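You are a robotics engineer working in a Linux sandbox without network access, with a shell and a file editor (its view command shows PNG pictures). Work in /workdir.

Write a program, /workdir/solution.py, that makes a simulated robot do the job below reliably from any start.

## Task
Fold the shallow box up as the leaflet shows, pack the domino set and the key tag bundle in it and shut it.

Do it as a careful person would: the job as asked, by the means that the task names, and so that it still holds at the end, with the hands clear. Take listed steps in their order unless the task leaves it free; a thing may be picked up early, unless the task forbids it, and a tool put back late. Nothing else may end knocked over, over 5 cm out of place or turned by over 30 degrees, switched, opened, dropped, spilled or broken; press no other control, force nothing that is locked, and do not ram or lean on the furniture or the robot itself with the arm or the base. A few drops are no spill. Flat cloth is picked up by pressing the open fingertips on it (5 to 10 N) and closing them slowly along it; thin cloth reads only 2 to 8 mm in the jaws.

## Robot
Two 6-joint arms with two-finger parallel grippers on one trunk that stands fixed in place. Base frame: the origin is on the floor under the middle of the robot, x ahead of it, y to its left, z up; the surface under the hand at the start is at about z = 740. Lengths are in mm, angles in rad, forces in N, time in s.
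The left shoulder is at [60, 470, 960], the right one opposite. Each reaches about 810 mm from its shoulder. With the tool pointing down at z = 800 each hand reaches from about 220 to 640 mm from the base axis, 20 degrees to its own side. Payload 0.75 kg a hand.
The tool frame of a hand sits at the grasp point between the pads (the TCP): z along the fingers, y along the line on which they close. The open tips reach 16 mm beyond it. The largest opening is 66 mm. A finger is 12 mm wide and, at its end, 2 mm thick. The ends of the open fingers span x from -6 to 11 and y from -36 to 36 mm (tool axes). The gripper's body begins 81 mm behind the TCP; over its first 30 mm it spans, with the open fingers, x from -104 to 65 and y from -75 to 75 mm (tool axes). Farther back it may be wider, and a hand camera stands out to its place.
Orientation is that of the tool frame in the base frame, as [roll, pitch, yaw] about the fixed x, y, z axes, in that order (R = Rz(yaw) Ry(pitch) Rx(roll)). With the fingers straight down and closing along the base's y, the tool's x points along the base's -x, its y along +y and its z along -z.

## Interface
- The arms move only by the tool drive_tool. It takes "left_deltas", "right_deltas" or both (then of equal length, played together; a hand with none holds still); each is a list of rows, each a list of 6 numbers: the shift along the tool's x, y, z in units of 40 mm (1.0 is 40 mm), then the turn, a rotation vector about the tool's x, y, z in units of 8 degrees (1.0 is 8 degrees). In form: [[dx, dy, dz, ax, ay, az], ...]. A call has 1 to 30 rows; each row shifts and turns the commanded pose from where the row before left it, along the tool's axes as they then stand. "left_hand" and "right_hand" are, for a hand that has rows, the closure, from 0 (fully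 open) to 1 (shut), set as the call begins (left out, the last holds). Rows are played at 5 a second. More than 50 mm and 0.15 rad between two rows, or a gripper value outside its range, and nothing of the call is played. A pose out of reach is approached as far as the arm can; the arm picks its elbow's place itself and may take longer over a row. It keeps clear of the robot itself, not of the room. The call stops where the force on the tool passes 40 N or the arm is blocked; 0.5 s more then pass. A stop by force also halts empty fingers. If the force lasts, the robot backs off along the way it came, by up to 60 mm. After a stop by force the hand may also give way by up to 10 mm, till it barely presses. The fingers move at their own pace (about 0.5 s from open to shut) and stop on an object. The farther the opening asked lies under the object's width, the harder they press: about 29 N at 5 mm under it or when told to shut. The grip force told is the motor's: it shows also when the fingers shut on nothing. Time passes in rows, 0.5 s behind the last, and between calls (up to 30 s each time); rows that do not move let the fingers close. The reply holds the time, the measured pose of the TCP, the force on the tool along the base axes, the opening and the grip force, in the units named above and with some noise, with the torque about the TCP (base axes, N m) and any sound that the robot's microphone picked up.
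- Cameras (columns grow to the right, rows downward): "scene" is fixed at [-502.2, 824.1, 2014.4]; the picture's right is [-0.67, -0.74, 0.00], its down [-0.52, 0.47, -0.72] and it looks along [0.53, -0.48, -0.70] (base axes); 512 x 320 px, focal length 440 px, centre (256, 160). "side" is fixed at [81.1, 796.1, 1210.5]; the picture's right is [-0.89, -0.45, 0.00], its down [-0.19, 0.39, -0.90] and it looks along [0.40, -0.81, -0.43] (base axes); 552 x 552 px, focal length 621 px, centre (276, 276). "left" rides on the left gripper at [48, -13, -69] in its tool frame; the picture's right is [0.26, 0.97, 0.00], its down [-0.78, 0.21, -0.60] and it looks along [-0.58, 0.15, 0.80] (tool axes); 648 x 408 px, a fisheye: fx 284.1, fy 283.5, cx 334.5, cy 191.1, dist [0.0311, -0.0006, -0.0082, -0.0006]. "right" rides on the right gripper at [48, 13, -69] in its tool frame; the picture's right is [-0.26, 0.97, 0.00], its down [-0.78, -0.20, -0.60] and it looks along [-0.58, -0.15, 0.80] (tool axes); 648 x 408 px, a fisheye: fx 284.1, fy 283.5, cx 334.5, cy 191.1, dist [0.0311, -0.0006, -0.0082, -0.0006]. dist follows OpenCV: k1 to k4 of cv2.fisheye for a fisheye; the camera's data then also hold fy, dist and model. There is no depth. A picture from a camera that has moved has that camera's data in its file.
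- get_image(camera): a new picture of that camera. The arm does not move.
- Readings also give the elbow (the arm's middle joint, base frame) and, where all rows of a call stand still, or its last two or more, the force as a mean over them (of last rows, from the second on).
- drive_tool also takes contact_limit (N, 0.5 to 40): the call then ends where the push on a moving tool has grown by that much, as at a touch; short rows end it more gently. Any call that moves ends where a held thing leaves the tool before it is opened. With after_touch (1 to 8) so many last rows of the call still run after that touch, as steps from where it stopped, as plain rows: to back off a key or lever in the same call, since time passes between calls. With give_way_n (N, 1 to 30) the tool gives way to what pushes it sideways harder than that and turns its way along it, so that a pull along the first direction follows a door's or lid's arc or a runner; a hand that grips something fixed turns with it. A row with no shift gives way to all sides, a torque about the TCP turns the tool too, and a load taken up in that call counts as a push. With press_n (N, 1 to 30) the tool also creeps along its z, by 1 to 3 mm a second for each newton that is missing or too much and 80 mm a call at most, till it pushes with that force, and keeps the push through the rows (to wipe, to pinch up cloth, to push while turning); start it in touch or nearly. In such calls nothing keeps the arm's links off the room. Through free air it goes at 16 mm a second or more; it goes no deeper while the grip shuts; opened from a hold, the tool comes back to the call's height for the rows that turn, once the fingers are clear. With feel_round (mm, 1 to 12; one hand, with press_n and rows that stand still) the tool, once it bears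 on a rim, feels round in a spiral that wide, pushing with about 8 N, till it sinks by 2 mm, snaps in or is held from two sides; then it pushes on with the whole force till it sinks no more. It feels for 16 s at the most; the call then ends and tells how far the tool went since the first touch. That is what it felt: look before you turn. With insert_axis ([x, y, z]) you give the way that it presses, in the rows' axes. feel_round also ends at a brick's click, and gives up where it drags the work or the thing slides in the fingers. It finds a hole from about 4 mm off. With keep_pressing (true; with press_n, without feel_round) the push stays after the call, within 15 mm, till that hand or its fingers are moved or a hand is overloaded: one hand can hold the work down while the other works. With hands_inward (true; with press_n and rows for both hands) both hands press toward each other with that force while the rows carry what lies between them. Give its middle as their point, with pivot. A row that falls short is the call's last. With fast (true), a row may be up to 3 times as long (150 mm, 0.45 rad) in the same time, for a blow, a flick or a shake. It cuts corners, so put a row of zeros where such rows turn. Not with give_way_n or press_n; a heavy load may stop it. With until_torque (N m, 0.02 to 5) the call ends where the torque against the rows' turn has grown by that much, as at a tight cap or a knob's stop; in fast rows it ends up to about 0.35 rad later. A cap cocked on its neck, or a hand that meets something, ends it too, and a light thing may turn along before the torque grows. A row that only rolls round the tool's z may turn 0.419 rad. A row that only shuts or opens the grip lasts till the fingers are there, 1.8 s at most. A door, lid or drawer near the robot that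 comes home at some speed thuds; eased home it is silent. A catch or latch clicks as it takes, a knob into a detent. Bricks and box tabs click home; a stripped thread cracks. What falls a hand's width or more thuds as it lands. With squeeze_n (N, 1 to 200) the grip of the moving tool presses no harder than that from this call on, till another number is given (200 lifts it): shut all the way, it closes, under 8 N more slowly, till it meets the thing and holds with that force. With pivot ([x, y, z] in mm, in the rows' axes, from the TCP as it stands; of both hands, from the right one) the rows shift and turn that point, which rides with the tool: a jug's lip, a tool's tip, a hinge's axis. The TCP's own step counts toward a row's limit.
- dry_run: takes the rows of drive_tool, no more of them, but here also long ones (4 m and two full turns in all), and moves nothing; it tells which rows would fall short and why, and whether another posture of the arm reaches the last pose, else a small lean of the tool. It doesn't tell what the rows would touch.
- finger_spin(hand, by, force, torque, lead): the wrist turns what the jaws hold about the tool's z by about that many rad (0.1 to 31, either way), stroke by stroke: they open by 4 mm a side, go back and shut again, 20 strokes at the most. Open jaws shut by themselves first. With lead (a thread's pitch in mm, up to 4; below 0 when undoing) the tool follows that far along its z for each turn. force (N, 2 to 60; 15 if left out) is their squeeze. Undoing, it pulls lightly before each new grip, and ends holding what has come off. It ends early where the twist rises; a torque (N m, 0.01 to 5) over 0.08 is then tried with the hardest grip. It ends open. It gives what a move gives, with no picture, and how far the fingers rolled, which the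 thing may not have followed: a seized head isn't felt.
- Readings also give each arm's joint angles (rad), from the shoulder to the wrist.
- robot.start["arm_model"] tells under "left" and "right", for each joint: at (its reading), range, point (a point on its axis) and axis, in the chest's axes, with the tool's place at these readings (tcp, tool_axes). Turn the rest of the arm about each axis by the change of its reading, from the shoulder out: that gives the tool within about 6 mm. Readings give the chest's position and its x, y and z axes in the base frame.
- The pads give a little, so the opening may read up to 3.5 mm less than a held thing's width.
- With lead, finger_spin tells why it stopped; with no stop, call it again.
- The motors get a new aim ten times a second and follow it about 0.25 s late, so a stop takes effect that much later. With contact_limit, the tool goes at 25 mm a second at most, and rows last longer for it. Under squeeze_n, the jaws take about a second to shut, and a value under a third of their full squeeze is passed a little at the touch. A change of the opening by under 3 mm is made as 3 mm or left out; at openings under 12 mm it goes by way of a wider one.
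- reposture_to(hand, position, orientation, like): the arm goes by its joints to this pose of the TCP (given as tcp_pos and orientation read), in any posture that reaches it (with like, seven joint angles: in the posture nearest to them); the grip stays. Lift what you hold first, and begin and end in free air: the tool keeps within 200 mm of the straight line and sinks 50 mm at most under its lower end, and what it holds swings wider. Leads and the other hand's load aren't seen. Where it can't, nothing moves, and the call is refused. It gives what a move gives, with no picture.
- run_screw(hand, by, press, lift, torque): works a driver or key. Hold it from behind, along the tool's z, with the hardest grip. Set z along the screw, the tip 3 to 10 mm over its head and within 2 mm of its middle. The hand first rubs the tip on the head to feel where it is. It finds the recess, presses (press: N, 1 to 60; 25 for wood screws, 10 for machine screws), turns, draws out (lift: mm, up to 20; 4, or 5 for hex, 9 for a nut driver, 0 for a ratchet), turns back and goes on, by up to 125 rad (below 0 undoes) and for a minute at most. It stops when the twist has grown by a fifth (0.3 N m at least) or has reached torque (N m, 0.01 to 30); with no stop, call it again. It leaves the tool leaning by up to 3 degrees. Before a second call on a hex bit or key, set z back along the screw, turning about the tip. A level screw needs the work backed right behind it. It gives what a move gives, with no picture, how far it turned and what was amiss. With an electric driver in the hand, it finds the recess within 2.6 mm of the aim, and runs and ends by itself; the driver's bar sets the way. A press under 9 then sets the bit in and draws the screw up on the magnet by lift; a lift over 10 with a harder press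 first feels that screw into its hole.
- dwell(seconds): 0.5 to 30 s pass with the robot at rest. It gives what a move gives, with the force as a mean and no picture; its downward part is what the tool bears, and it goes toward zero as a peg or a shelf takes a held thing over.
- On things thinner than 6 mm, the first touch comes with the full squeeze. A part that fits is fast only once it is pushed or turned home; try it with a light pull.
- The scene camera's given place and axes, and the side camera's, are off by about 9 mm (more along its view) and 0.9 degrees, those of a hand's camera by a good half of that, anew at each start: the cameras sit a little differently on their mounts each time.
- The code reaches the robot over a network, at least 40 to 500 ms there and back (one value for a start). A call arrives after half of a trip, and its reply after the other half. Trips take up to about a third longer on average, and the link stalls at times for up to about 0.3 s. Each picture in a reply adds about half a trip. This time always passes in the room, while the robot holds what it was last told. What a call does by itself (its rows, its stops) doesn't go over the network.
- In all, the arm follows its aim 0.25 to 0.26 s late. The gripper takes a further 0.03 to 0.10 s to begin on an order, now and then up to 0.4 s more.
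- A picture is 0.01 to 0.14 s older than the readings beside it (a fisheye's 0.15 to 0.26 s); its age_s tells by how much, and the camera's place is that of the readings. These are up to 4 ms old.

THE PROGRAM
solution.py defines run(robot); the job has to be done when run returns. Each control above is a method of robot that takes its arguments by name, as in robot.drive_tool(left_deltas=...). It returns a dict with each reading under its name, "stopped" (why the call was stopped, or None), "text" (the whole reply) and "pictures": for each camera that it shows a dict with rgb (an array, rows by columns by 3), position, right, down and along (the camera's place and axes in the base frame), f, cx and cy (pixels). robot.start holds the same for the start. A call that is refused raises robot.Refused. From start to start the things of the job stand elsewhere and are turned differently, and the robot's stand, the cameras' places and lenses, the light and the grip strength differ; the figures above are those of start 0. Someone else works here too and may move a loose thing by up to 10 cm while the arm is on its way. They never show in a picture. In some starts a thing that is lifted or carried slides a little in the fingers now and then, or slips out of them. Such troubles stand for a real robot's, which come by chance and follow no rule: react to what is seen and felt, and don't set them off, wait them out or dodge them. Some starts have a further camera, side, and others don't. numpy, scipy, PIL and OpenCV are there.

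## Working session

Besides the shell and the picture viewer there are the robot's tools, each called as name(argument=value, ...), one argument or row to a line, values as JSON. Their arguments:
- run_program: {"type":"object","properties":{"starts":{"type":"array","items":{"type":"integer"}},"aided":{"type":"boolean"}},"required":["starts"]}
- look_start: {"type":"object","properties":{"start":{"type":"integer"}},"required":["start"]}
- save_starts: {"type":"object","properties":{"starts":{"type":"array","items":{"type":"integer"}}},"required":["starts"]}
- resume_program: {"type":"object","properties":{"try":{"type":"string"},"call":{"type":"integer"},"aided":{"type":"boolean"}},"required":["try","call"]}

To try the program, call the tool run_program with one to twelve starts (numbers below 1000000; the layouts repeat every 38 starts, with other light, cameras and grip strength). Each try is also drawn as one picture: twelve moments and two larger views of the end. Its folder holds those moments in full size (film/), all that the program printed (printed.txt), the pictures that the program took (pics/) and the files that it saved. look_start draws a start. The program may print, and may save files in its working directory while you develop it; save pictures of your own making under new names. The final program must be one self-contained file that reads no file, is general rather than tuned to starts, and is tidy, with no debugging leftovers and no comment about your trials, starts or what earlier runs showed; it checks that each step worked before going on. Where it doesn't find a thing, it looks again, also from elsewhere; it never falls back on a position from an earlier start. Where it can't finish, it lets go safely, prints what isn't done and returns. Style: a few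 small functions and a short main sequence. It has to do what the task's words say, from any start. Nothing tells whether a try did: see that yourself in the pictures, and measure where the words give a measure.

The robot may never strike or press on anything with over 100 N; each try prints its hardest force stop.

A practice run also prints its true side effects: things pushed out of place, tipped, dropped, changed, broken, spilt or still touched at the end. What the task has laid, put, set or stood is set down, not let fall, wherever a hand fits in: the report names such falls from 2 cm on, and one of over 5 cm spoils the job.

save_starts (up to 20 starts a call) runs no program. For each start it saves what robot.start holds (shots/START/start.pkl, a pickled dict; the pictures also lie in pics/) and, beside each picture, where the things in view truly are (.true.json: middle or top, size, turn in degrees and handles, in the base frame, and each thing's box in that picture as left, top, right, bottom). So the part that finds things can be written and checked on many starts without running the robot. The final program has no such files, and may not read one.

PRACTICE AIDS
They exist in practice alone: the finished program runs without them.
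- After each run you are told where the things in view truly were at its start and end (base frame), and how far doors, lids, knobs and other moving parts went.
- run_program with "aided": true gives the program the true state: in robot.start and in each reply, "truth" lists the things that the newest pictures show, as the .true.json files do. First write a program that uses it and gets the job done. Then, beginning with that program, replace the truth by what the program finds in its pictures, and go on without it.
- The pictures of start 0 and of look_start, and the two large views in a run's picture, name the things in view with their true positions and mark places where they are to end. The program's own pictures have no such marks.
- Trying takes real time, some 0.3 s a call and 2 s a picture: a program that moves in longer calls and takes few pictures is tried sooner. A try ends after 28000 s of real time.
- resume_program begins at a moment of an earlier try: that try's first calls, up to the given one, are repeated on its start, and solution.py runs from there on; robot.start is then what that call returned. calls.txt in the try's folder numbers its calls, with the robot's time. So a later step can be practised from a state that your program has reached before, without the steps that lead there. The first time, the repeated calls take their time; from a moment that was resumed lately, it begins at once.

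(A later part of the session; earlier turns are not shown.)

```bash
cd /workdir && cat src/core.py
```

```text
"""Fold a mailer box up from its flat blank, pack two things in it and shut it.

Lengths are in mm, angles in degrees (joints in rad), forces in N. The box's frame has u across it, v towards
the lid and z up from the table. All is planned with the lid on the robot's left; where it lies on the right,
the world is mirrored and the hands swap roles.
"""
from collections import namedtuple

import cv2
import numpy as np
from scipy.spatial.transform import Rotation

TABLE = 740.0
U, V, Z = np.eye(3)


class Failed(Exception):
    """A step did not work."""


# ---------------------------------------------------------------- geometry

def vec(*values):
    return np.array(values, float)


def turn(axis, degrees=1.0):
    return cv2.Rodrigues(np.radians(degrees) * np.asarray(axis, float))[0]


def rotvec(R):
    return Rotation.from_matrix(R).as_rotvec()


def unit(v):
    return v / np.maximum(np.linalg.norm(v, axis=-1, keepdims=True), 1e-9)


def tool(yaw=0, tilt=0, towards=0):
    """Fingers down, closing along v turned by yaw, then tilted to point towards a heading."""
    return turn(turn(Z, towards) @ -V, tilt) @ turn(Z, yaw) @ np.diag([-1.0, 1.0, -1.0])


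def tip(y=0.0):
    """A fingertip in tool axes, y from the middle of the jaws."""
    return vec(2.5, y, 16)


def finger(R, direction, width):
    """Of a hand's two fingertips, the one that lies towards a direction."""
    return tip(np.sign(R[:, 1] @ direction) * width / 2)


# The point `at` of the tool goes to p with orientation R and pushes with F. None keeps the last R or at.
Way = namedtuple('Way', 'p R at F')


class Frame:
    """A place on the table."""

    def __init__(self, x=0.0, y=0.0, yaw=0.0):
        self.pose = vec(x, y, yaw)

    @property
    def axes(self):
        return turn(Z, self.pose[2])

    def world(self, p):
        return np.asarray(p, float) @ self.axes.T + [*self.pose[:2], TABLE]

    def local(self, p):
        return (p - vec(*self.pose[:2], TABLE)) @ self.axes

    def way(self, p, R=None, at=None, F=(0, 0, 0)):
        return Way(self.world(p), None if R is None else self.axes @ R, at, self.axes @ F)


# ---------------------------------------------------------------- arms

UPPER_ARM, FOREARM, HAND, ELBOW_BEND = 305.9, 300.0, 199.8, 0.1974
LOWEST, HIGHEST = vec(-3.05, -1.81, 0.035, -3.05, -1.83, -3.05), vec(3.05, 1.22, 3.1, 3.05, 2.19, 3.05)
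STIFFNESS = vec(46, 300, 280, 25, 200, 15) * 1000      # N mm per rad
FRICTION = vec(2.6, 12.8, 6.5, 3.5, 3.8, 2) / 1000     # rad that a joint trails its command
FLANGE = np.array([[0, 0, 1.0], [0, 1, 0], [-1, 0, 0]])
OPEN = 66


def spin(axis, rad):
    return cv2.Rodrigues(rad * axis)[0]


class Arm:
    """One arm. It plans in true joint angles and makes up for their offsets, sag, friction and give."""

    def __init__(self, rig, side):
        self.rig, self.side = rig, side
        self.name = 'left' if side * rig.mirror[1] > 0 else 'right'
        self.shoulder = vec(60, 470 * side, 960)
        self.errors = np.zeros(15)      # joint offsets, the camera's shift and turn on its mount, the shoulder's shift
        start, M = rig.robot.start, rig.mirror
        R, camera = Rotation.from_euler('xyz', start[self.name + '_orientation']).as_matrix(), start['pictures'][self.name]
        self.mount = (M * ((np.array(camera['position']) - start[self.name + '_tcp_pos']) @ R),
                      M[:, None] * (R.T @ np.array([camera['right'], camera['down'], camera['along']]).T))
        self.at = tip()
        self.resync()

    def chain(self, q):
        """The tool's position and orientation, and a point on each joint's axis with its direction."""
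        s, R = -self.side, spin(Z, -self.side * q[0])
        elbow = self.shoulder + R @ spin(V, q[1] + ELBOW_BEND) @ Z * UPPER_ARM
        fore = R @ spin(V, q[1] + q[2] - np.pi / 2) @ spin(U, s * q[3])
        wrist, hand = elbow + fore[:, 0] * FOREARM, fore @ spin(V, q[4]) @ spin(U, s * q[5])
        axes = [s * Z, R[:, 1], R[:, 1], s * fore[:, 0], fore[:, 1], s * hand[:, 0]]
        points = [self.shoulder, self.shoulder, elbow, wrist, wrist, wrist]
        return wrist + hand[:, 0] * HAND, hand @ FLANGE, np.array(points), np.array(axes)

    def solve(self, p, R):
        """The joint angles for a tool pose, or None."""
        s, w = -self.side, p - R[:, 2] * HAND - self.shoulder - self.errors[12:]
        d = np.linalg.norm(w)
        if not 150 < d < UPPER_ARM + FOREARM - 2:
            return None
        q0 = s * np.arctan2(w[1], w[0])
        q1 = np.arccos(w[2] / d) - np.arccos((UPPER_ARM ** 2 + d * d - FOREARM ** 2) / (2 * UPPER_ARM * d)) - ELBOW_BEND
        q2 = np.arccos((d * d - UPPER_ARM ** 2 - FOREARM ** 2) / (2 * UPPER_ARM * FOREARM)) + ELBOW_BEND
        M = (spin(Z, s * q0) @ spin(V, q1 + q2 - np.pi / 2)).T @ R @ FLANGE.T
        q = vec(q0, q1, q2, s * np.arctan2(M[1, 0], -M[2, 0]), np.arccos(np.clip(M[0, 0], -1, 1)),
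                s * np.arctan2(M[0, 1], M[0, 2]))
        return q if np.all((LOWEST < q - self.offsets) & (q - self.offsets < HIGHEST)) else None

    def sag(self, q):
        """What the command must exceed the joint angles by to carry the arm's weight."""
        _, R, points, axes = self.chain(q)
        masses = [(0.75, points[3] + R[:, 2] * 90), (0.7, points[2:4].mean(0)), (0.8, points[1:3].mean(0))]
        shoulder, elbow = (sum(m * np.cross(p - points[j], Z) @ axes[j] for m, p in masses[:4 - j]) for j in (1, 2))
        return vec(0, 31.4 * shoulder, 21.6 * elbow, 0, 0, 0) / 1e6

    @property
    def offsets(self):
        return np.radians(self.errors[:6])

    @property
    def joints(self):
        return np.delete(self.rig.reading[self.name + '_joint angles'], 2)

    @property
    def width(self):
        return self.rig.reading[self.name + '_width']

    @property
    def force(self):
        return self.rig.mirror * self.rig.reading[self.name + '_force']

    @property
    def torque(self):
        return 1000 * self.rig.axial * self.rig.reading[self.name + '_ft_torque']

    def where(self, at=None):
        p, R = self.chain(self.joints + self.offsets)[:2]
        return p + R @ (self.at if at is None else at) + self.errors[12:]

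    def camera(self, joints):
        p, R = self.chain(joints + self.offsets)[:2]
        return p + R @ (self.mount[0] + self.errors[6:9]) + self.errors[12:], R @ turn(self.errors[9:12]) @ self.mount[1]

    def resync(self, q=None):
        """Plan on from the joint angles q, else from where the arm stands."""
        self.aim = self.joints + self.offsets if q is None else q
        p, R = self.chain(self.aim)[:2]
        self.goal, self.push, self.slack = (p + self.errors[12:], R), np.zeros(3), np.zeros(6)
        self.sent = self.chain(self.aim - self.offsets + self.sag(self.aim))[:2]

    def reaches(self, way):
        p = way.p - way.R @ way.at
        return all(self.solve(p + margin * unit(p - self.shoulder), way.R) is not None for margin in (0, 12))

    def jump(self, way):
        """Go through free air by the joints."""
        q, M = self.solve(way.p - way.R @ way.at, way.R), self.rig.mirror
        if q is None:
            raise Failed(f'the {self.name} hand cannot reach {way.p.round()}')
        self.at = way.at
        self.resync(q)
        angles = Rotation.from_matrix(M[:, None] * self.sent[1] * M).as_euler('xyz')
        stop = self.rig.call('reposture_to', hand=self.name, position=(M * self.sent[0]).tolist(),
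                             orientation=angles.tolist(), like=np.insert(q - self.offsets, 2, 0).tolist())
        if stop:
            raise Failed(stop)

    def command(self, point, R, push):
        """The pose to send so that the tool's point comes there and pushes that hard."""
        q = self.solve(point - R @ self.at, R)
        if q is None or abs(q - self.aim).max() > 0.8:
            self.resync()
            raise Failed(f'the {self.name} hand cannot reach {point.round()}')
        _, _, points, axes = self.chain(q)
        aim = q + np.cross(axes, point - points) @ push / STIFFNESS
        self.slack, self.aim = np.clip(self.slack + (aim - self.aim) / 0.002, -1, 1), aim
        return self.chain(aim - self.offsets + self.sag(q) + self.slack * FRICTION)[:2]

    def go(self, *ways, grip=None, squeeze=None, step=30, swing=6, hold=0):
        """Go straight from way to way, by at most step mm and swing degrees a row, then rest for hold rows."""
        poses = []
        for way in ways:
            (p, R), self.at = self.goal, self.at if way.at is None else way.at
            start, twist = p + R @ self.at, np.zeros(3) if way.R is None else rotvec(R.T @ way.R)
            n = int(max(np.linalg.norm(way.p - start) / step, np.degrees(np.linalg.norm(twist)) / swing) * 0.999) + 1
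            poses += [self.command(start + f * (way.p - start), R @ spin(twist, f), self.push + f * (way.F - self.push))
                      for f in np.arange(1, n + 1) / n]
            R = R @ spin(twist, 1)
            self.goal, self.push = (way.p - R @ self.at, R), way.F
        options = {} if grip is None else {self.name + '_hand': float(np.clip(1 - grip / OPEN, 0, 1))}
        if squeeze:
            options['squeeze_n'] = squeeze
        poses = poses or [self.sent]
        self.play(poses + poses[-1:] * hold, options)

    def play(self, poses, options):
        """Send poses as rows. Card that slips off the fingers stops a call; then both arms take up their aims again."""
        while poses:
            rows, done, M, A = [], [], self.rig.mirror, self.rig.axial
            for (p0, R0), (p1, R1) in zip([self.sent] + poses, poses):
                shift, twist = (p1 - p0) @ R0, rotvec(R0.T @ R1)
                n = int(max(np.linalg.norm(shift) / 48, np.linalg.norm(twist) / 0.145)) + 1
                if len(rows) + n > 30:
                    break
                rows += [[*M * (shift @ spin(twist, i / n)) / 40 / n, *A * np.degrees(twist) / 8 / n] for i in range(n)]
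                done.append(len(rows))
            stop = self.rig.call('drive_tool', **{self.name + '_deltas': np.array(rows).tolist()}, **options)
            if not stop:
                self.sent, poses = poses[len(done) - 1], poses[len(done):]
                continue
            if 'left the tool' not in stop:
                raise Failed(stop)
            other = self.rig.front if self is self.rig.back else self.rig.back
            aim, poses = other.sent, poses[np.searchsorted(done, int(stop.split()[3])):]
            for arm in (self, other):
                arm.sent = arm.chain(arm.joints + arm.sag(arm.aim))[:2]
            other.play([aim], {})

    def rise(self, height):
        """Ease off and go straight up to a height over the table."""
        p = self.goal[0] + self.goal[1] @ self.at
        if p[2] < TABLE + height - 1 or self.push.any():
            self.go(*(Way(vec(*p[:2], z), None, None, np.zeros(3)) for z in (p[2], max(p[2], TABLE + height))))

    def hover(self, way, grip, height=90):
        """Go over a way's point through free air, and set the jaws there."""
        self.rise(min(height, 110))
        self.jump(Way(vec(*way.p[:2], TABLE + height), way.R, way.at, np.zeros(3)))
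        self.go(grip=grip, squeeze=200)


class Rig:
    """The robot, seen as it is or in a mirror. One arm works at the box's front and one at its back."""

    def __init__(self, robot):
        self.robot, self.reading, self.clicks = robot, robot.start, 0
        self.edge, self.views = 380, []      # x of the table's front edge, and the pictures that map the table
        self.things = {}                     # where the things to be packed were last seen
        self.face(1)

    def face(self, sign):
        self.mirror, self.axial = vec(1, sign, 1), vec(sign, 1, sign)
        self.front, self.back = self.arms = Arm(self, -1), Arm(self, 1)

    def over_table(self, points):
        """Which points lie over the part of the table that is worked on."""
        return (points[..., 0] > self.edge + 4) & (points[..., 0] < 610) & (abs(points[..., 1]) < 480)

    def call(self, control, **arguments):
        try:
            self.reading = getattr(self.robot, control)(**arguments)
        except self.robot.Refused as refusal:
            return f'refused: {refusal}'
        self.clicks += sum(line.count('click') for line in self.reading['text'].split('\n') if line.startswith('heard'))
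        return self.reading['stopped']

    def wait(self, seconds):
        self.call('dwell', seconds=seconds)
```

```bash
cd /workdir && cat src/skills.py src/main.py src/dev.py tools/build.sh
```

```text
# ---------------------------------------------------------------- working the card

class Hinge:
    """A crease as a hand works it: a point on it, the way its flap points when flat, and the flap's length."""

    def __init__(self, u, v, outward, length, z=CARD / 2):
        self.origin, self.outward, self.length, self.axis = vec(u, v, z), outward, length, np.cross(outward, Z)

    def turn(self, angle):
        return turn(self.axis, angle)

    def along(self, angle):
        return self.turn(angle) @ self.outward

    def point(self, r, angle, outside=0.0):
        return self.origin + r * self.along(angle) + outside * self.along(angle - 90)


def corner_towards(R, direction):
    """The end of the shut fingertips' edge that lies towards a direction."""
    return vec(8 if R[:, 0] @ direction > 0 else -5, 0, 16)


def hold_down(arm, box, u, v, towards):
    """Pin the card to the table with shut fingers, the hand leaning out of the other one's way."""
    if arm.push[2] > -20:
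        p = vec(u, v, CARD)
        arm.hover(box.way(p, tool(0, 40, towards), tip()), grip=0)
        arm.go(box.way(p + 8 * Z))
        arm.go(box.way(p), box.way(p, F=-21 * Z), step=4, hold=1)


def prise(arm, box, hinge, yaw):
    """Break a flat crease: one fingertip pins the card behind it, the other takes the flap's edge and tips it up."""
    length, down = hinge.length, -22 * Z
    wide = min(OPEN, length + 16)

    def way(p, angle, width, F=(0, 0, 0)):
        return box.way(p, hinge.turn(angle) @ tool(yaw), finger(tool(yaw), -hinge.outward, width + 2), F)
    lean, p = -313 / wide, hinge.point(-8, 0, -1.5)
    arm.hover(way(p, lean, wide), grip=wide)
    arm.go(way(p + 9 * Z, lean, wide))
    arm.go(way(p + 2 * Z, lean, wide), way(p + 2 * Z, lean, wide, down), step=4, hold=1)
    for i in range(14):
        if arm.torque @ box.axes @ hinge.axis < -5 * arm.force[2]:      # the weight has passed to the inner fingertip
            break
        lean += 0.45
        arm.go(way(p + max(0, 2 - i / 2) * Z, lean, wide, down))
    p = hinge.point(-5, 0, -1.5)
    arm.go(way(p, lean, length + 3, down), grip=length + 0.5, squeeze=22, hold=4)
    width = arm.width
    p[:2] = box.local(arm.where(way(p, lean, width).at))[:2]
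    arm.go(way(p, 44, width, down), grip=length - 9, squeeze=10, swing=2.5)
    held = arm.width > length - 6
    dbg(f'prise {i} {width - length:.1f} {arm.width - length:.1f} F{arm.force[2]:.0f}')
    arm.go(way(p, 44, wide, 0.6 * down), way(p, 5, wide, 0.6 * down), way(p, 5, wide), way(p + 70 * Z, 5, wide),
           grip=wide, squeeze=200, swing=7)
    return held


def sweep(arm, box, hinge, yaw, end, tilt):
    """Lift a broken flap by its edge with shut fingers, push it over to an angle and hold it there to set."""
    length, crush = hinge.length, end > 140
    at = corner_towards(tool(yaw), -hinge.outward)

    def way(angle):
        R = hinge.turn(-tilt * np.clip((150 - angle) / 60, 0, 1)) @ tool(yaw)
        torque, depth = (22 + angle) * (1 if crush else 0.5), np.interp(angle, (0, 30, 110, 140), (8, 11, 9, 3))
        if angle < 100 - tilt:
            pull = torque / length * hinge.along(angle + 90) - 3 * np.cos(np.radians(angle)) * hinge.along(angle)
            return box.way(hinge.point(length, angle, 1.5) + depth * hinge.turn(10) @ R[:, 2], R, at, pull)
        pull = torque / (length - depth) * hinge.along(angle + 90) - 12 * crush * np.clip((angle - end) / 22 + 1, 0, 1) * Z
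        return box.way(hinge.point(length - depth, angle, 1.5), R, at, pull)
    first = box.local(way(18).p)
    first[2] = max(first[2], 6)
    start = first + 8 * hinge.outward
    arm.hover(way(18)._replace(p=box.world(start)), grip=0)
    arm.go(box.way(start + 12 * Z))
    arm.go(box.way(start), box.way(first), *map(way, np.linspace(24, end, (end - 18) // 6)), step=8, hold=1)
    arm.rig.wait(10)
    dbg('swept', arm)
    arm.go(*(box.way(hinge.point(length - 6, angle, 1.5), F=(angle - 90) / 20 * hinge.along(angle + 90))
             for angle in np.linspace(end - 10, 95, 5)),
           box.way(hinge.point(length - 6, min(76, end * 0.5), 3)), box.way(hinge.point(length + 45, min(84, end * 0.55), 8)))


def twist_ear(arm, box, s):
    """Pinch a front ear and twist it well past square, keeping its side upright."""
    def way(angle, side=91, height=21):
        lean, twist = turn(V, s * (90 - side)), turn(Z, -s * angle)
        return box.way(vec(76.5 * s, -78.2, 1.5) + lean @ (twist @ (-36 * V) + height * Z), lean @ twist @ tool(90 * s), tip())
    arm.hover(way(-25, 94), grip=58)
    arm.go(way(-25, 94))
    arm.go(grip=0, hold=2)
    dbg('ear', arm)
    arm.go(*map(way, np.linspace(-25, 152, 24)), swing=8, hold=1)
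    arm.rig.wait(8)
    dbg('twisted', arm)
    arm.go(*map(way, np.linspace(152, 90, 9)), swing=8)
    arm.go(way(90), way(90), way(90, height=80), grip=22)


FRONT = Hinge(0, -81.6, -V, 49.9)


def on_inner_wall(r, wall, top, inner):
    """A point on the inner wall's outer face; its angle and that of the wall's top count from the front wall."""
    return FRONT.point(49.9, wall) + 6.9 * FRONT.along(wall + top) + FRONT.point(r, wall + inner, 1.5) - FRONT.origin


def lift_front(arm, box, width):
    """Raise the front wall by the inner wall's edge, the jaws opening on the way."""
    def way(wall, width=0):
        inner = min(15 + 0.67 * wall, 42)
        tilt, depth = np.interp(wall + inner, (15, 88, 132), (-30, -25, 0)), np.interp(wall, (0, 30, 90), (6, 12, 16))
        R = FRONT.turn(tilt) @ tool()
        at_edge = on_inner_wall(47.1, wall, inner / 2, inner) + depth * FRONT.along(tilt - 63) + 2 * FRONT.along(tilt)
        on_face = on_inner_wall(47.1 - depth, wall, inner / 2, inner) + 2 * FRONT.along(wall + inner - 90)
        pull = (0.5 + wall / 60) * FRONT.along(wall + 90) - 2 * np.cos(np.radians(wall)) * FRONT.along(wall)
        blend = np.clip((wall + inner - tilt - 117) / 10, 0, 1)
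        return box.way(at_edge + blend * (on_face - at_edge), R, finger(R, V, width), pull)
    start = box.local(way(0).p) - 8 * V
    arm.hover(way(0)._replace(p=box.world(start)), grip=0)
    arm.go(box.way(start + 10 * Z))
    arm.go(box.way(start), way(0), step=5)
    arm.go(*map(way, range(3, 61, 3)))
    arm.go(*(way(wall, width) for wall in range(63, 91, 3)), grip=width)


def roll_top(arm, box):
    """Roll the wall's top over the ears, pressing close to its crease so that this is the one that gives."""
    lift_front(arm, box, 20)
    dbg('wall up', arm)
    inner, outer = (finger(tool(), side, 20) for side in (V, -V))
    arm.go(*(box.way(on_inner_wall(32, 90, 16, angle), FRONT.turn(1.25 * (45 - angle)) @ tool(), inner,
                     4 * FRONT.along(angle + 180)) for angle in (50, 55, 60, 65)), hold=1)
    for top, angle, tilt, F in ((20, 65, -33, (0, 5, -11)), (45, 90, -22, (0, 4, -11)), (70, 115, -10, (0, 2, -9)),
                                (92, 132, 0, (0, 1, -7))):
        arm.go(box.way(on_inner_wall(11, 90, top, angle), FRONT.turn(tilt) @ tool(), outer, F), step=3, swing=4, hold=1)
    arm.rig.wait(8)
    dbg('rolled', arm)
    arm.go(box.way(on_inner_wall(11, 90, 60, 95)), box.way((0, -85, 110)), step=12)


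def tuck_inner_wall(arm, box):
    """Stand the front wall up with one finger, fold the inner wall down with the other and pinch them together."""
    def way(p, tilt, width, F=(0, 0, 0)):
        return box.way(p, FRONT.turn(tilt) @ tool(), finger(tool(), -V, width), F)
    start = FRONT.point(40, 40, 5)
    arm.hover(way(start - 55 * V, -40, OPEN), grip=OPEN)
    arm.go(way(start, -40, OPEN))
    arm.go(*(way(FRONT.point(40, wall, 1.5), -40, OPEN, max(0, wall - 50) / 10 * FRONT.along(wall + 90))
             for wall in range(45, 91, 9)), hold=1)
    for width, tilt, z, down in ((55, -40, 41, 0), (45, -32, 41, 0), (42, -14, 37, 2), (38, 0, 32, 2), (33, 0, 20, 4),
                                 (33, 0, 5, 3)):
        arm.go(way((0, -83.1, z), tilt, width, (0, 1, -down)), grip=width, swing=4, step=5, hold=1)
    dbg('deep', arm)
    arm.go(way((0, -78.5, 5), 0, 0), grip=0, step=6, hold=3)
    dbg('pinched', arm)
    for squeeze in (14, 5):
        arm.go(way((0, -78.5, 5), 0, 0, -3 * Z), grip=0, squeeze=squeeze, hold=6)
    arm.go(way((0, -78.5, 6), 0, 0), grip=40, squeeze=200, hold=1)
    arm.rise(100)


def press_top(arm, box):
    """Press the front wall's top until the tabs are home in their slots."""
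    p = vec(0, -76.5, 53)
    arm.hover(box.way(p, tool(90), tip()), grip=0)
    arm.go(box.way(p + 8 * Z), box.way(p), step=8)
    for force in (6, 13, 20):
        arm.go(box.way(p - force / 8 * Z, F=-force * Z), hold=2)
    dbg('pressed', arm)
    arm.rise(100)


def clamp_front(arm, box):
    """Hold the box by its front wall."""
    if arm.push[2] > -9 or arm.push[2] < -11:
        p = vec(0, -78, 26)
        arm.hover(box.way(p, tool(), tip()), grip=36)
        arm.go(box.way(p))
        arm.go(grip=0, hold=3)
        arm.go(box.way(p, F=-10 * Z))


def unclamp(arm, box):
    arm.go(box.way((0, -78, 28)), grip=30, hold=2)
    arm.rise(90)


def push_ear(arm, box, s):
    """Push a back ear round by its top edge, well past square."""
    hinge, R, at = vec(76.5 * s, 78.2, 49), tool(90, 18, -55), vec(2.5, 0, 2)

    def way(angle, force=0):
        along, ahead = turn(Z, s * angle) @ V, turn(Z, s * (angle + 90)) @ V
        return box.way(hinge + 36 * along - 10 * ahead, R, at, force * ahead)
    arm.hover(way(-66), grip=0, height=110)
    arm.go(way(-66))
    arm.go(*(way(angle, np.clip((angle + 50) / 25, 0, 2)) for angle in range(-56, 165, 10)), way(166, 3), hold=1)
    arm.rig.wait(9)
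    dbg('pushed', arm)
    arm.go(*(way(angle, (angle - 90) / 35) for angle in range(150, 80, -15)), way(85))
    arm.rise(120)


# ---------------------------------------------------------------- the lid

BACK = Hinge(0, 81.6, V, 202)      # the back wall and the lid, taken as one flap
LID = Hinge(0, 81.6, V, 152.8, z=51.7)      # the lid on the upright back wall, shut at 180 degrees


def break_back(arm, box):
    """Lift the lid by its flap far enough for it to stay off the table."""
    def way(angle, lead=0, r=18):
        flap = angle + 66 + lead
        return box.way(BACK.point(203, angle) + r * BACK.along(flap), BACK.turn(flap - 90) @ tool(), tip())
    arm.hover(way(0, r=90), grip=36)
    arm.go(way(0))
    arm.go(grip=0, hold=2)
    arm.go(*(way(angle, angle / 8) for angle in range(4, 49, 4)))
    arm.rig.wait(6)
    dbg('lifted', arm)
    arm.go(*(way(angle, angle / 8) for angle in (40, 33, 27, 20, 14)))
    arm.go(way(14, 2), way(14, 2), way(14, 2, 70), grip=30)


def swing_lid(rig, box):
    """Raise the back wall and swing the lid most of the way over, while the front hand keeps the box from sliding."""
    R = BACK.turn(-42) @ tool(90)
    at = corner_towards(R, -V)

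    def rising(angle):
        depth, blend = np.interp(angle, (7, 50, 70), (20, 22, 35)), np.clip((angle - 60) / 10, 0, 1)
        at_edge, on_face = BACK.point(202, angle) + depth * BACK.along(-116), BACK.point(202 - depth, angle, 1.5)
        pull = 0.7 * BACK.along(angle + 90) - np.cos(np.radians(angle)) * BACK.along(angle)
        return box.way(at_edge + blend * (on_face - at_edge), R, at, pull)

    def falling(angle):
        r = 117 - 1.3 * max(0, angle - 25)
        return box.way(LID.point(r, 90 + angle, 1.5), R, at, 82 / r * LID.along(200 + 0.6 * angle))
    start = box.local(rising(12).p) + 35 * V
    rig.back.go(box.way(box.local(rig.back.where()) + vec(0, 40, 10)), box.way(start + vec(0, 15, 60), R, at),
                box.way(start), grip=0, swing=8)
    rig.back.go(*map(rising, range(12, 61, 3)))
    dbg('60', rig.back)
    unclamp(rig.front, box)
    rig.front.go(box.way((0, -135, 80), tool(0, 48, 90)))
    rig.front.go(box.way((0, -110, 30)), box.way((0, -86, 30)), grip=0)
    rig.back.go(*map(rising, range(63, 91, 3)))
    rig.back.go(*map(falling, range(5, 66, 5)))
    dbg('65', rig.back, rig.front)
    rig.front.go(box.way((0, -145, 40)), box.way((0, -150, 110)))


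def tuck_flap(rig, box):
    """Cup the lid's front corner between the jaws, bend the flap in behind the front wall and lower the lid."""
    front, back, width = rig.front, rig.back, 58
    upper, lower = (finger(tool(), side, width) for side in (V, -V))

    def cup(gap, flap, outside=0, inward=0):
        p = LID.point(152.8, 180 - gap) + 24 * LID.along(180 - gap + flap) + (1.5 + outside) * LID.along(90 - gap + flap)
        tilt = np.degrees(np.arcsin((LID.point(0, 180 - gap, 1.5) - p) @ LID.along(90 - gap) / width)) - gap
        return box.way(p + inward * V, LID.turn(tilt) @ tool(), lower, -0.4 * Z)
    first = cup(20, 64, outside=8)
    front.go(first._replace(p=first.p + 35 * Z, F=np.zeros(3)), first, grip=width)
    dbg('cup', front, back)
    back.go(box.way(box.local(back.where()) + vec(0, 10, 20)), *map(box.way, ((0, 105, 70), (0, 100, 32), (0, 85, 32))))
    back.go(box.way((0, 84, 32), F=-1.8 * V))
    inward = 5
    front.go(cup(20, 75, inward=1), cup(19, 92, inward=3), cup(18, 106, inward=inward), step=3, hold=1)
    for _ in range(6):
        short = box.local(back.where())[1] - 83.1 + box.local(cup(18, 106).p)[1] - box.local(front.where())[1]
        dbg(f'push {short:.1f}', front, back)
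        if short < 1.2:
            break
        inward += 1.5 * short
        front.go(cup(18, 106, inward=inward), step=3, hold=1)
    front.go(cup(14, 106, inward=inward), cup(11, 105, inward=inward), step=3, hold=1)
    dbg('in', front, back)
    back.go(box.way((0, 84, 32), F=-0.5 * V))
    front.go(box.way(LID.point(124, 170, 1.5), None, upper, -0.5 * Z), step=4)
    dbg('free', front, back)
    for force in (1, 2, 3, 4, 5.5, 7, 9):
        front.go(box.way(LID.point(124, 180, 1.5), F=-force * Z), step=4, hold=1)
        dbg(f'press {force}', front)
        if box.local(front.where())[2] < 52.5:
            break
    rig.wait(8)
    back.go(box.way((0, 95, 35)), box.way((0, 200, 150)))
    front.go(box.way(LID.point(124, 180, 8)), box.way((0, -60, 120)))
# ---------------------------------------------------------------- moving things

def stations(rig):
    """Where the box is to lie for its front, for its lid and for packing, so that all is in reach.

    The flaps on the near side lie either well on the table or well over its edge, where no finger catches on it."""
    x = np.clip(402, rig.edge + 86, rig.edge + 96) if rig.edge > 290 else max(410, rig.edge + 150)
    beyond = max(0, x - 400)
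    return vec(x, -85 - 1.5 * beyond, 0), vec(x, -85 + 0.75 * beyond, 0), vec(400 + 0.9 * beyond, -20 + 0.3 * beyond, 0)


def drag(rig, box, goal):
    """Slide the blank by two fingertips pressed on it."""
    arm, end = rig.front, Frame(*goal)
    choices = [(vec(0, v, CARD), tool(90, tilt, 90)) for tilt in (30, 40) for v in (-40, -70, -100)]
    p, R = next((c for c in choices if arm.reaches(box.way(c[0] + 90 * Z, c[1], tip()))), choices[-1])
    arm.hover(box.way(p, R, tip()), grip=OPEN)
    arm.go(box.way(p + 8 * Z))
    arm.go(box.way(p), box.way(p, F=-10 * Z), step=4)
    arm.go(end.way(p, R, F=-10 * Z), step=10, swing=2, hold=1)
    for _ in range(3):
        lag = (end.world(p) - arm.where()) * (1, 1, 0)
        if np.linalg.norm(lag) > 3:
            arm.go(Way(arm.goal[0] + arm.goal[1] @ arm.at + 0.8 * lag, None, None, arm.push), step=8, hold=1)
    dbg('dragged', arm)
    arm.go(Way(arm.where() * (1, 1, 0) + (TABLE + CARD) * Z, None, None, np.zeros(3)))
    arm.rise(90)
    box.pose = goal.copy()


def pick_up(rig, name, place):
    """Take a thing from the table. Gives the arm and its orientation in the thing's frame."""
    arm, width = arm_for(rig, place), THINGS[name][1]
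    R = grasp_tool(arm, place)
    arm.hover(place.way(12 * Z, R, tip()), grip=OPEN)
    arm.go(place.way(30 * Z))
    arm.go(place.way(12 * Z), step=9, hold=1)
    arm.go(grip=0, hold=3)
    dbg('grasp', arm)
    arm.rise(100)
    if abs(arm.width - width) > 5:
        raise Failed(f'the {name} is not in the hand')
    return arm, R


def put_down(arm, place, R, floor=0):
    p = (floor + 11) * Z
    arm.go(place.way(100 * Z, R), place.way(p + 26 * Z), swing=8)
    arm.go(place.way(p), step=6, hold=1)
    dbg('down', arm)
    arm.go(grip=arm.width + 7, hold=2)
    arm.rise(100)


# ---------------------------------------------------------------- the steps

def free_table(rig, box):
    """The part of the table that neither the box nor the hands will pass over."""
    first, _, last = stations(rig)
    seen = np.uint8(table_map(rig)) & cv2.morphologyEx(np.uint8(table_map(rig)), cv2.MORPH_OPEN, np.ones((9, 9)))
    free, (x, y, _) = cv2.fillConvexPoly(seen, cv2.convexHull(cv2.findNonZero(seen)), 1), ROOM.points().T
    busy = np.uint8((abs(x - first[0]) < 150) & (y > first[1] - 235) & (y < last[1] + 360)).T
    for f in np.linspace(0, 1, 10):
        busy |= Box(*box.pose + f * (first - box.pose)).silhouette(vec(0, 0, 1e7), ROOM)
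    return free & ~cv2.dilate(busy, np.ones((9, 9)))


def clear_table(rig, box):
    """Move the things to be packed out of the way, and into easy reach."""
    free = free_table(rig, box)
    for name, (length, width, _) in THINGS.items():
        place = find_thing(rig, name)
        arm = arm_for(rig, place)
        outline = place.world([(u * length / 2, v * width / 2, 0) for u in (-1, 0, 1) for v in (-1, 1)])
        column, row = np.int32(ROOM.pixels(outline, vec(0, 0, 1e7))).T
        dbg(f'{name} {place.pose} {free[row, column]}')
        if not free[row, column].all() or not np.allclose(grasp_tool(arm, place), GRASP):
            spots = ROOM.points()[cv2.erode(free, np.ones((39, 21))) > 0]
            spot = Frame(*spots[np.linalg.norm(spots - vec(440, 430 * arm.side, TABLE), axis=1).argmin(), :2])
            arm, R = pick_up(rig, name, place)
            put_down(arm, spot, R)
            rig.things[name] = spot
        rest(arm)


def place_blank(rig, box):
    goal = stations(rig)[0]
    for _ in range(4):
        locate(rig.front, box)
        if np.all(abs(box.pose - goal) < (4, 10, 3)):
            return
        drag(rig, box, goal)
    raise Failed('the blank does not slide into place')


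def break_front_creases(rig, box):
    for name, hinge, yaw in ((('side', 1), Hinge(76.5, -58, U, 49.8), 90), (('side', -1), Hinge(-76.5, -58, -U, 49.8), 90),
                             ('inner', Hinge(0, -138.4, -V, 47.1), 0)):
        for _ in range(3):
            held = prise(rig.front, box, hinge, yaw)
            locate(rig.front, box, {name: 17})
            if held:
                break


def raise_sides(rig, box):
    hold_down(rig.back, box, 0, 64, -90)
    for s in (1, -1):
        sweep(rig.front, box, Hinge(76.5 * s, -58, s * U, 49.8), 0, 163, 0)
        locate(rig.front, box, {('side', s): 96, ('front ear', s): -45, ('back ear', s): -45})


def fold_front_ears(rig, box):
    hold_down(rig.back, box, 0, 64, -90)
    for s in (1, -1):
        twist_ear(rig.front, box, s)
        locate(rig.front, box, {('side', s): 90, ('front ear', s): 87})


def fold_front(rig, box):
    hold_down(rig.back, box, 0, 64, -90)
    roll_top(rig.front, box)
    locate(rig.front, box, {'front': 52, 'top': 54, 'inner': 22})
    tuck_inner_wall(rig.front, box)
    dbg('tucked')
    press_top(rig.front, box)
    box.angles.update(top=90, inner=90)
    locate(rig.front, box, {'front': 90})


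def slide_box(rig, box, goal):
    clamp_front(rig.front, box)
    box.pose = goal
    rig.front.go(box.way((0, -78, 26), tool(), F=-2 * Z), step=8, hold=1)
    rig.front.go(box.way((0, -78, 26), F=-10 * Z))


def shift_box(rig, box):
    rig.back.rise(90)
    if abs(box.pose[1] - stations(rig)[1][1]) > 30:
        rest(rig.back)
        slide_box(rig, box, stations(rig)[1])
        unclamp(rig.front, box)
    rest(rig.front)
    locate(rig.back, box)


def break_lid_creases(rig, box):
    for name, hinge, yaw in ((('wing', 1), Hinge(72, 222, U, 41.3), -90), (('wing', -1), Hinge(-72, 222, -U, 41.3), -90),
                             ('flap', Hinge(0, 284.6, V, 40.4), 0)):
        for _ in range(3):
            held = prise(rig.back, box, hinge, yaw)
            locate(rig.back, box, {name: 17})
            if held:
                break


def raise_wings_and_flap(rig, box):
    hold_down(rig.front, box, -15, 155, 80)
    for s in (1, -1):
        sweep(rig.back, box, Hinge(72 * s, 245, s * U, 41.3), 0, 163, 0)
        locate(rig.back, box, {('wing', s): 103})
    sweep(rig.back, box, Hinge(0, 284.6, V, 40.4), 90, 108, 20)
    locate(rig.back, box, {'flap': 66})


def fold_back_ears(rig, box):
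    slide_box(rig, box, stations(rig)[2])
    locate(rig.back, box)
    for s in (1, -1):
        push_ear(rig.back, box, s)
    locate(rig.back, box, {('back ear', 1): 103, ('back ear', -1): 103})
    unclamp(rig.front, box)


def pack_things(rig, box):
    for arm in rig.arms:
        rest(arm)
    for name, (_, width, _) in THINGS.items():
        place = find_thing(rig, name)
        arm, R = pick_up(rig, name, place)
        v = 54 - width / 2 if arm is rig.back else width / 2 - 46.5
        put_down(arm, Frame(*box.world(v * V)[:2], box.pose[2]), R, CARD)
        rest(arm)


def shut_lid(rig, box):
    locate(rig.back, box)
    clamp_front(rig.front, box)
    break_back(rig.back, box)
    swing_lid(rig, box)
    tuck_flap(rig, box)
    for arm in rig.arms:
        rest(arm)
    rig.wait(10)
    dbg('end')


STEPS = (clear_table, place_blank, break_front_creases, raise_sides, fold_front_ears, fold_front, shift_box,
         break_lid_creases, raise_wings_and_flap, fold_back_ears, pack_things, shut_lid)


# ================================================================ DEV HARNESS (not in the final program)
import os, pickle, time, traceback
np.set_printoptions(suppress=True, linewidth=220, formatter={'float': lambda v: f'{v:.1f}'.rstrip('0').rstrip('.')})
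I = lambda v: str(np.round(v).astype(int).tolist()).replace(' ', '')
AB = lambda n: ''.join(w[0] for w in n.split()[2:]).upper() if n != 'shallow box lid' else 'lid'
import builtins
def print(*a): 
    with open('out.txt', 'a') as f: builtins.print(*a, file=f)
class Spy:
    def __init__(s, robot): s.r = robot; s.start = robot.start; s.Refused = robot.Refused; s.log = []; s.n = 0; s.truth = robot.start.get('truth'); s.rig = None
    def __getattr__(s, name):
        def f(**k):
            s.n += 1
            try: r = getattr(s.r, name)(**k)
            except s.r.Refused as e: print(s.n, 'REFUSED', name, str(e)[:150]); s.n -= 1; raise
            e = dict(n=s.n, f=name, r={a: b for a, b in r.items() if a not in ('arm_model', 'pictures')})
            if name == 'get_image':
                e['pic'] = r['pictures'][k['camera']]; e['cam'] = k['camera']; s.truth = r.get('truth')
            else:
                if r['stopped']: print(s.n, 'STOP', r['stopped'][8:70])
                if 'out of reach' in r['text']: print(s.n, 'SHORT', r['text'][-200:])
                for l in r['text'].split('\n'):
                    if l.startswith('heard'): print(s.n, l)
            if s.rig: e['arms'] = {a.name: dict(goal=a.goal, at=a.at, push=a.push, errors=a.errors, side=a.side) for a in s.rig.arms}
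            if STATE.get('box'): e['box'] = (STATE['box'].pose.copy(), dict(STATE['box'].angles))
            s.log.append(e); return r
        return f
STATE = {}
def truth_text(short=False):
    spy = STATE['spy']; T = spy.truth
    if not T: return ''
    m = spy.rig.mirror[1]; b = [t for t in T if t['name'] == 'shallow box']; out = ''
    if b and STATE.get('box'):
        p = vec(b[0]['centre'][0], b[0]['centre'][1] * m, b[0]['yaw'] if m > 0 else 180 - b[0]['yaw']); d = STATE['box'].pose - p; d[2] = (d[2] + 180) % 360 - 180
        out = f"d{d - STATE.setdefault('bias', d)}" if not short else ''
    seen = STATE.setdefault('seen', {}); new = {AB(t['name']): round(t['now']) for t in T if 'now' in t}
    new = {k: v for k, v in sorted(new.items()) if abs(v - seen.get(k, 0)) > 1.5}; seen.update(new)
    return out + ' ' + ' '.join(f'{k}{v}' for k, v in new.items())
def dbg(tag, *arms, cam=None):
    spy = STATE.get('spy')
    if not spy: return
    spy.get_image(camera=cam or ('side' if 'side' in spy.start0['pictures'] else 'scene')); spy.log[-1]['tag'] = tag; box = STATE['box']
    print(spy.n, tag, *[f"{a.name[0]}{I(box.local(a.where()))} e{I(box.local(a.where()) - box.local(a.goal[0] + a.goal[1] @ a.at))} F{I(a.force @ box.axes)} w{a.width:.0f}" for a in arms], truth_text(True))
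SN = lambda n: n if isinstance(n, str) else ''.join(w[0] for w in n[0].split()) + '+-'[n[1] < 0]
_locate, _calibrate = locate, calibrate
def locate(arm, box, expect={}, **k):
    STATE['box'] = box
    try: _locate(arm, box, expect, **k)
    finally:
        if 'spy' in STATE: print(STATE['spy'].n, 'at', box.pose, *[f'{SN(n)}={box.angles[n]:.0f}' for n in expect], '|', truth_text())
def calibrate(rig, box, matches):
    e = _calibrate(rig, box, matches); STATE['box'] = box
    print('cal', len(matches), 'of', len(rig.views) - 2, 'miss', round(np.median(e), 2), round(e.max(), 2), box.pose, rig.front.errors[:6], rig.back.errors[:6]); return e
def save_state(i, rig, box, spy):
    arms = [{k: v for k, v in a.__dict__.items() if k != 'rig'} for a in rig.arms]
    views = [(v.arm.side, v.joints, v.lens) for v in rig.views] if i == 0 else []
    rest = {k: v for k, v in rig.__dict__.items() if k not in ('robot', 'front', 'back', 'arms', 'views', 'things')}
    pickle.dump(dict(i=i, arms=arms, views=views, rig=rest, things={k: v.pose for k, v in rig.things.items()}, box=box.__dict__, bias=STATE.get('bias', 0), start0=spy.start0), open(f'state{spy.n}.pkl', 'wb'))
def load_state(d, n, spy):
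    S = pickle.load(open(f'/workdir/runs/{d}/state{n}.pkl', 'rb')); spy.start = spy.start0 = S['start0']; spy.n = n; rig = Rig(spy); rig.__dict__.update(S['rig'])
    for a, v in zip(rig.arms, S['arms']): a.__dict__.update(v)
    rig.views = [View(rig.arms[int(s > 0)], j, l) for s, j, l in S['views']]; rig.things = {k: Frame(*v) for k, v in S['things'].items()}
    box = STATE['box'] = Box(); box.__dict__.update(S['box']); STATE['bias'] = S['bias']; return S['i'], rig, box
def run(robot):
    spy = STATE['spy'] = Spy(robot); spy.start0 = robot.start; first, box = 0, None
    if DEV.get('resume'): first, rig, box = load_state(*DEV['resume'], spy)
    else: rig = Rig(spy)
    spy.rig = rig; t0 = time.time()
    try:
        if box is None: box = survey(rig); print('edge', rig.edge, 'flip', rig.mirror[1]); truth_text()
        for i, step in list(enumerate(STEPS))[first:]:
            save_state(i, rig, box, spy)
            if step.__name__ == DEV.get('stop'): break
            print('==', step.__name__, spy.n); step(rig, box)
        else: print('ALL DONE')
    except Failed as e: print('FAILED', spy.n, e); dbg('failed', *rig.arms) if STATE.get('box') else 0
    except Exception: print(traceback.format_exc()[-700:])
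    finally: pickle.dump(dict(log=spy.log, start=spy.start0, mirror=rig.mirror), open('log.pkl', 'wb')); print('real', round(time.time() - t0)); builtins.print(''.join(open('out.txt').readlines()[-3:])[-250:])
#!/bin/bash
# tools/build.sh            -> final program;  tools/build.sh "dict(...)" -> with harness
cd /workdir
if [ -z "$1" ]; then cat src/core.py src/vision.py src/look.py src/skills.py src/main.py | grep -v '^ *dbg(' > solution.py
else (cat src/core.py src/vision.py src/look.py src/skills.py src/main.py; echo "DEV = $1"; cat src/dev.py) > solution.py; fi
python -c "import ast;ast.parse(open('solution.py').read())"
```

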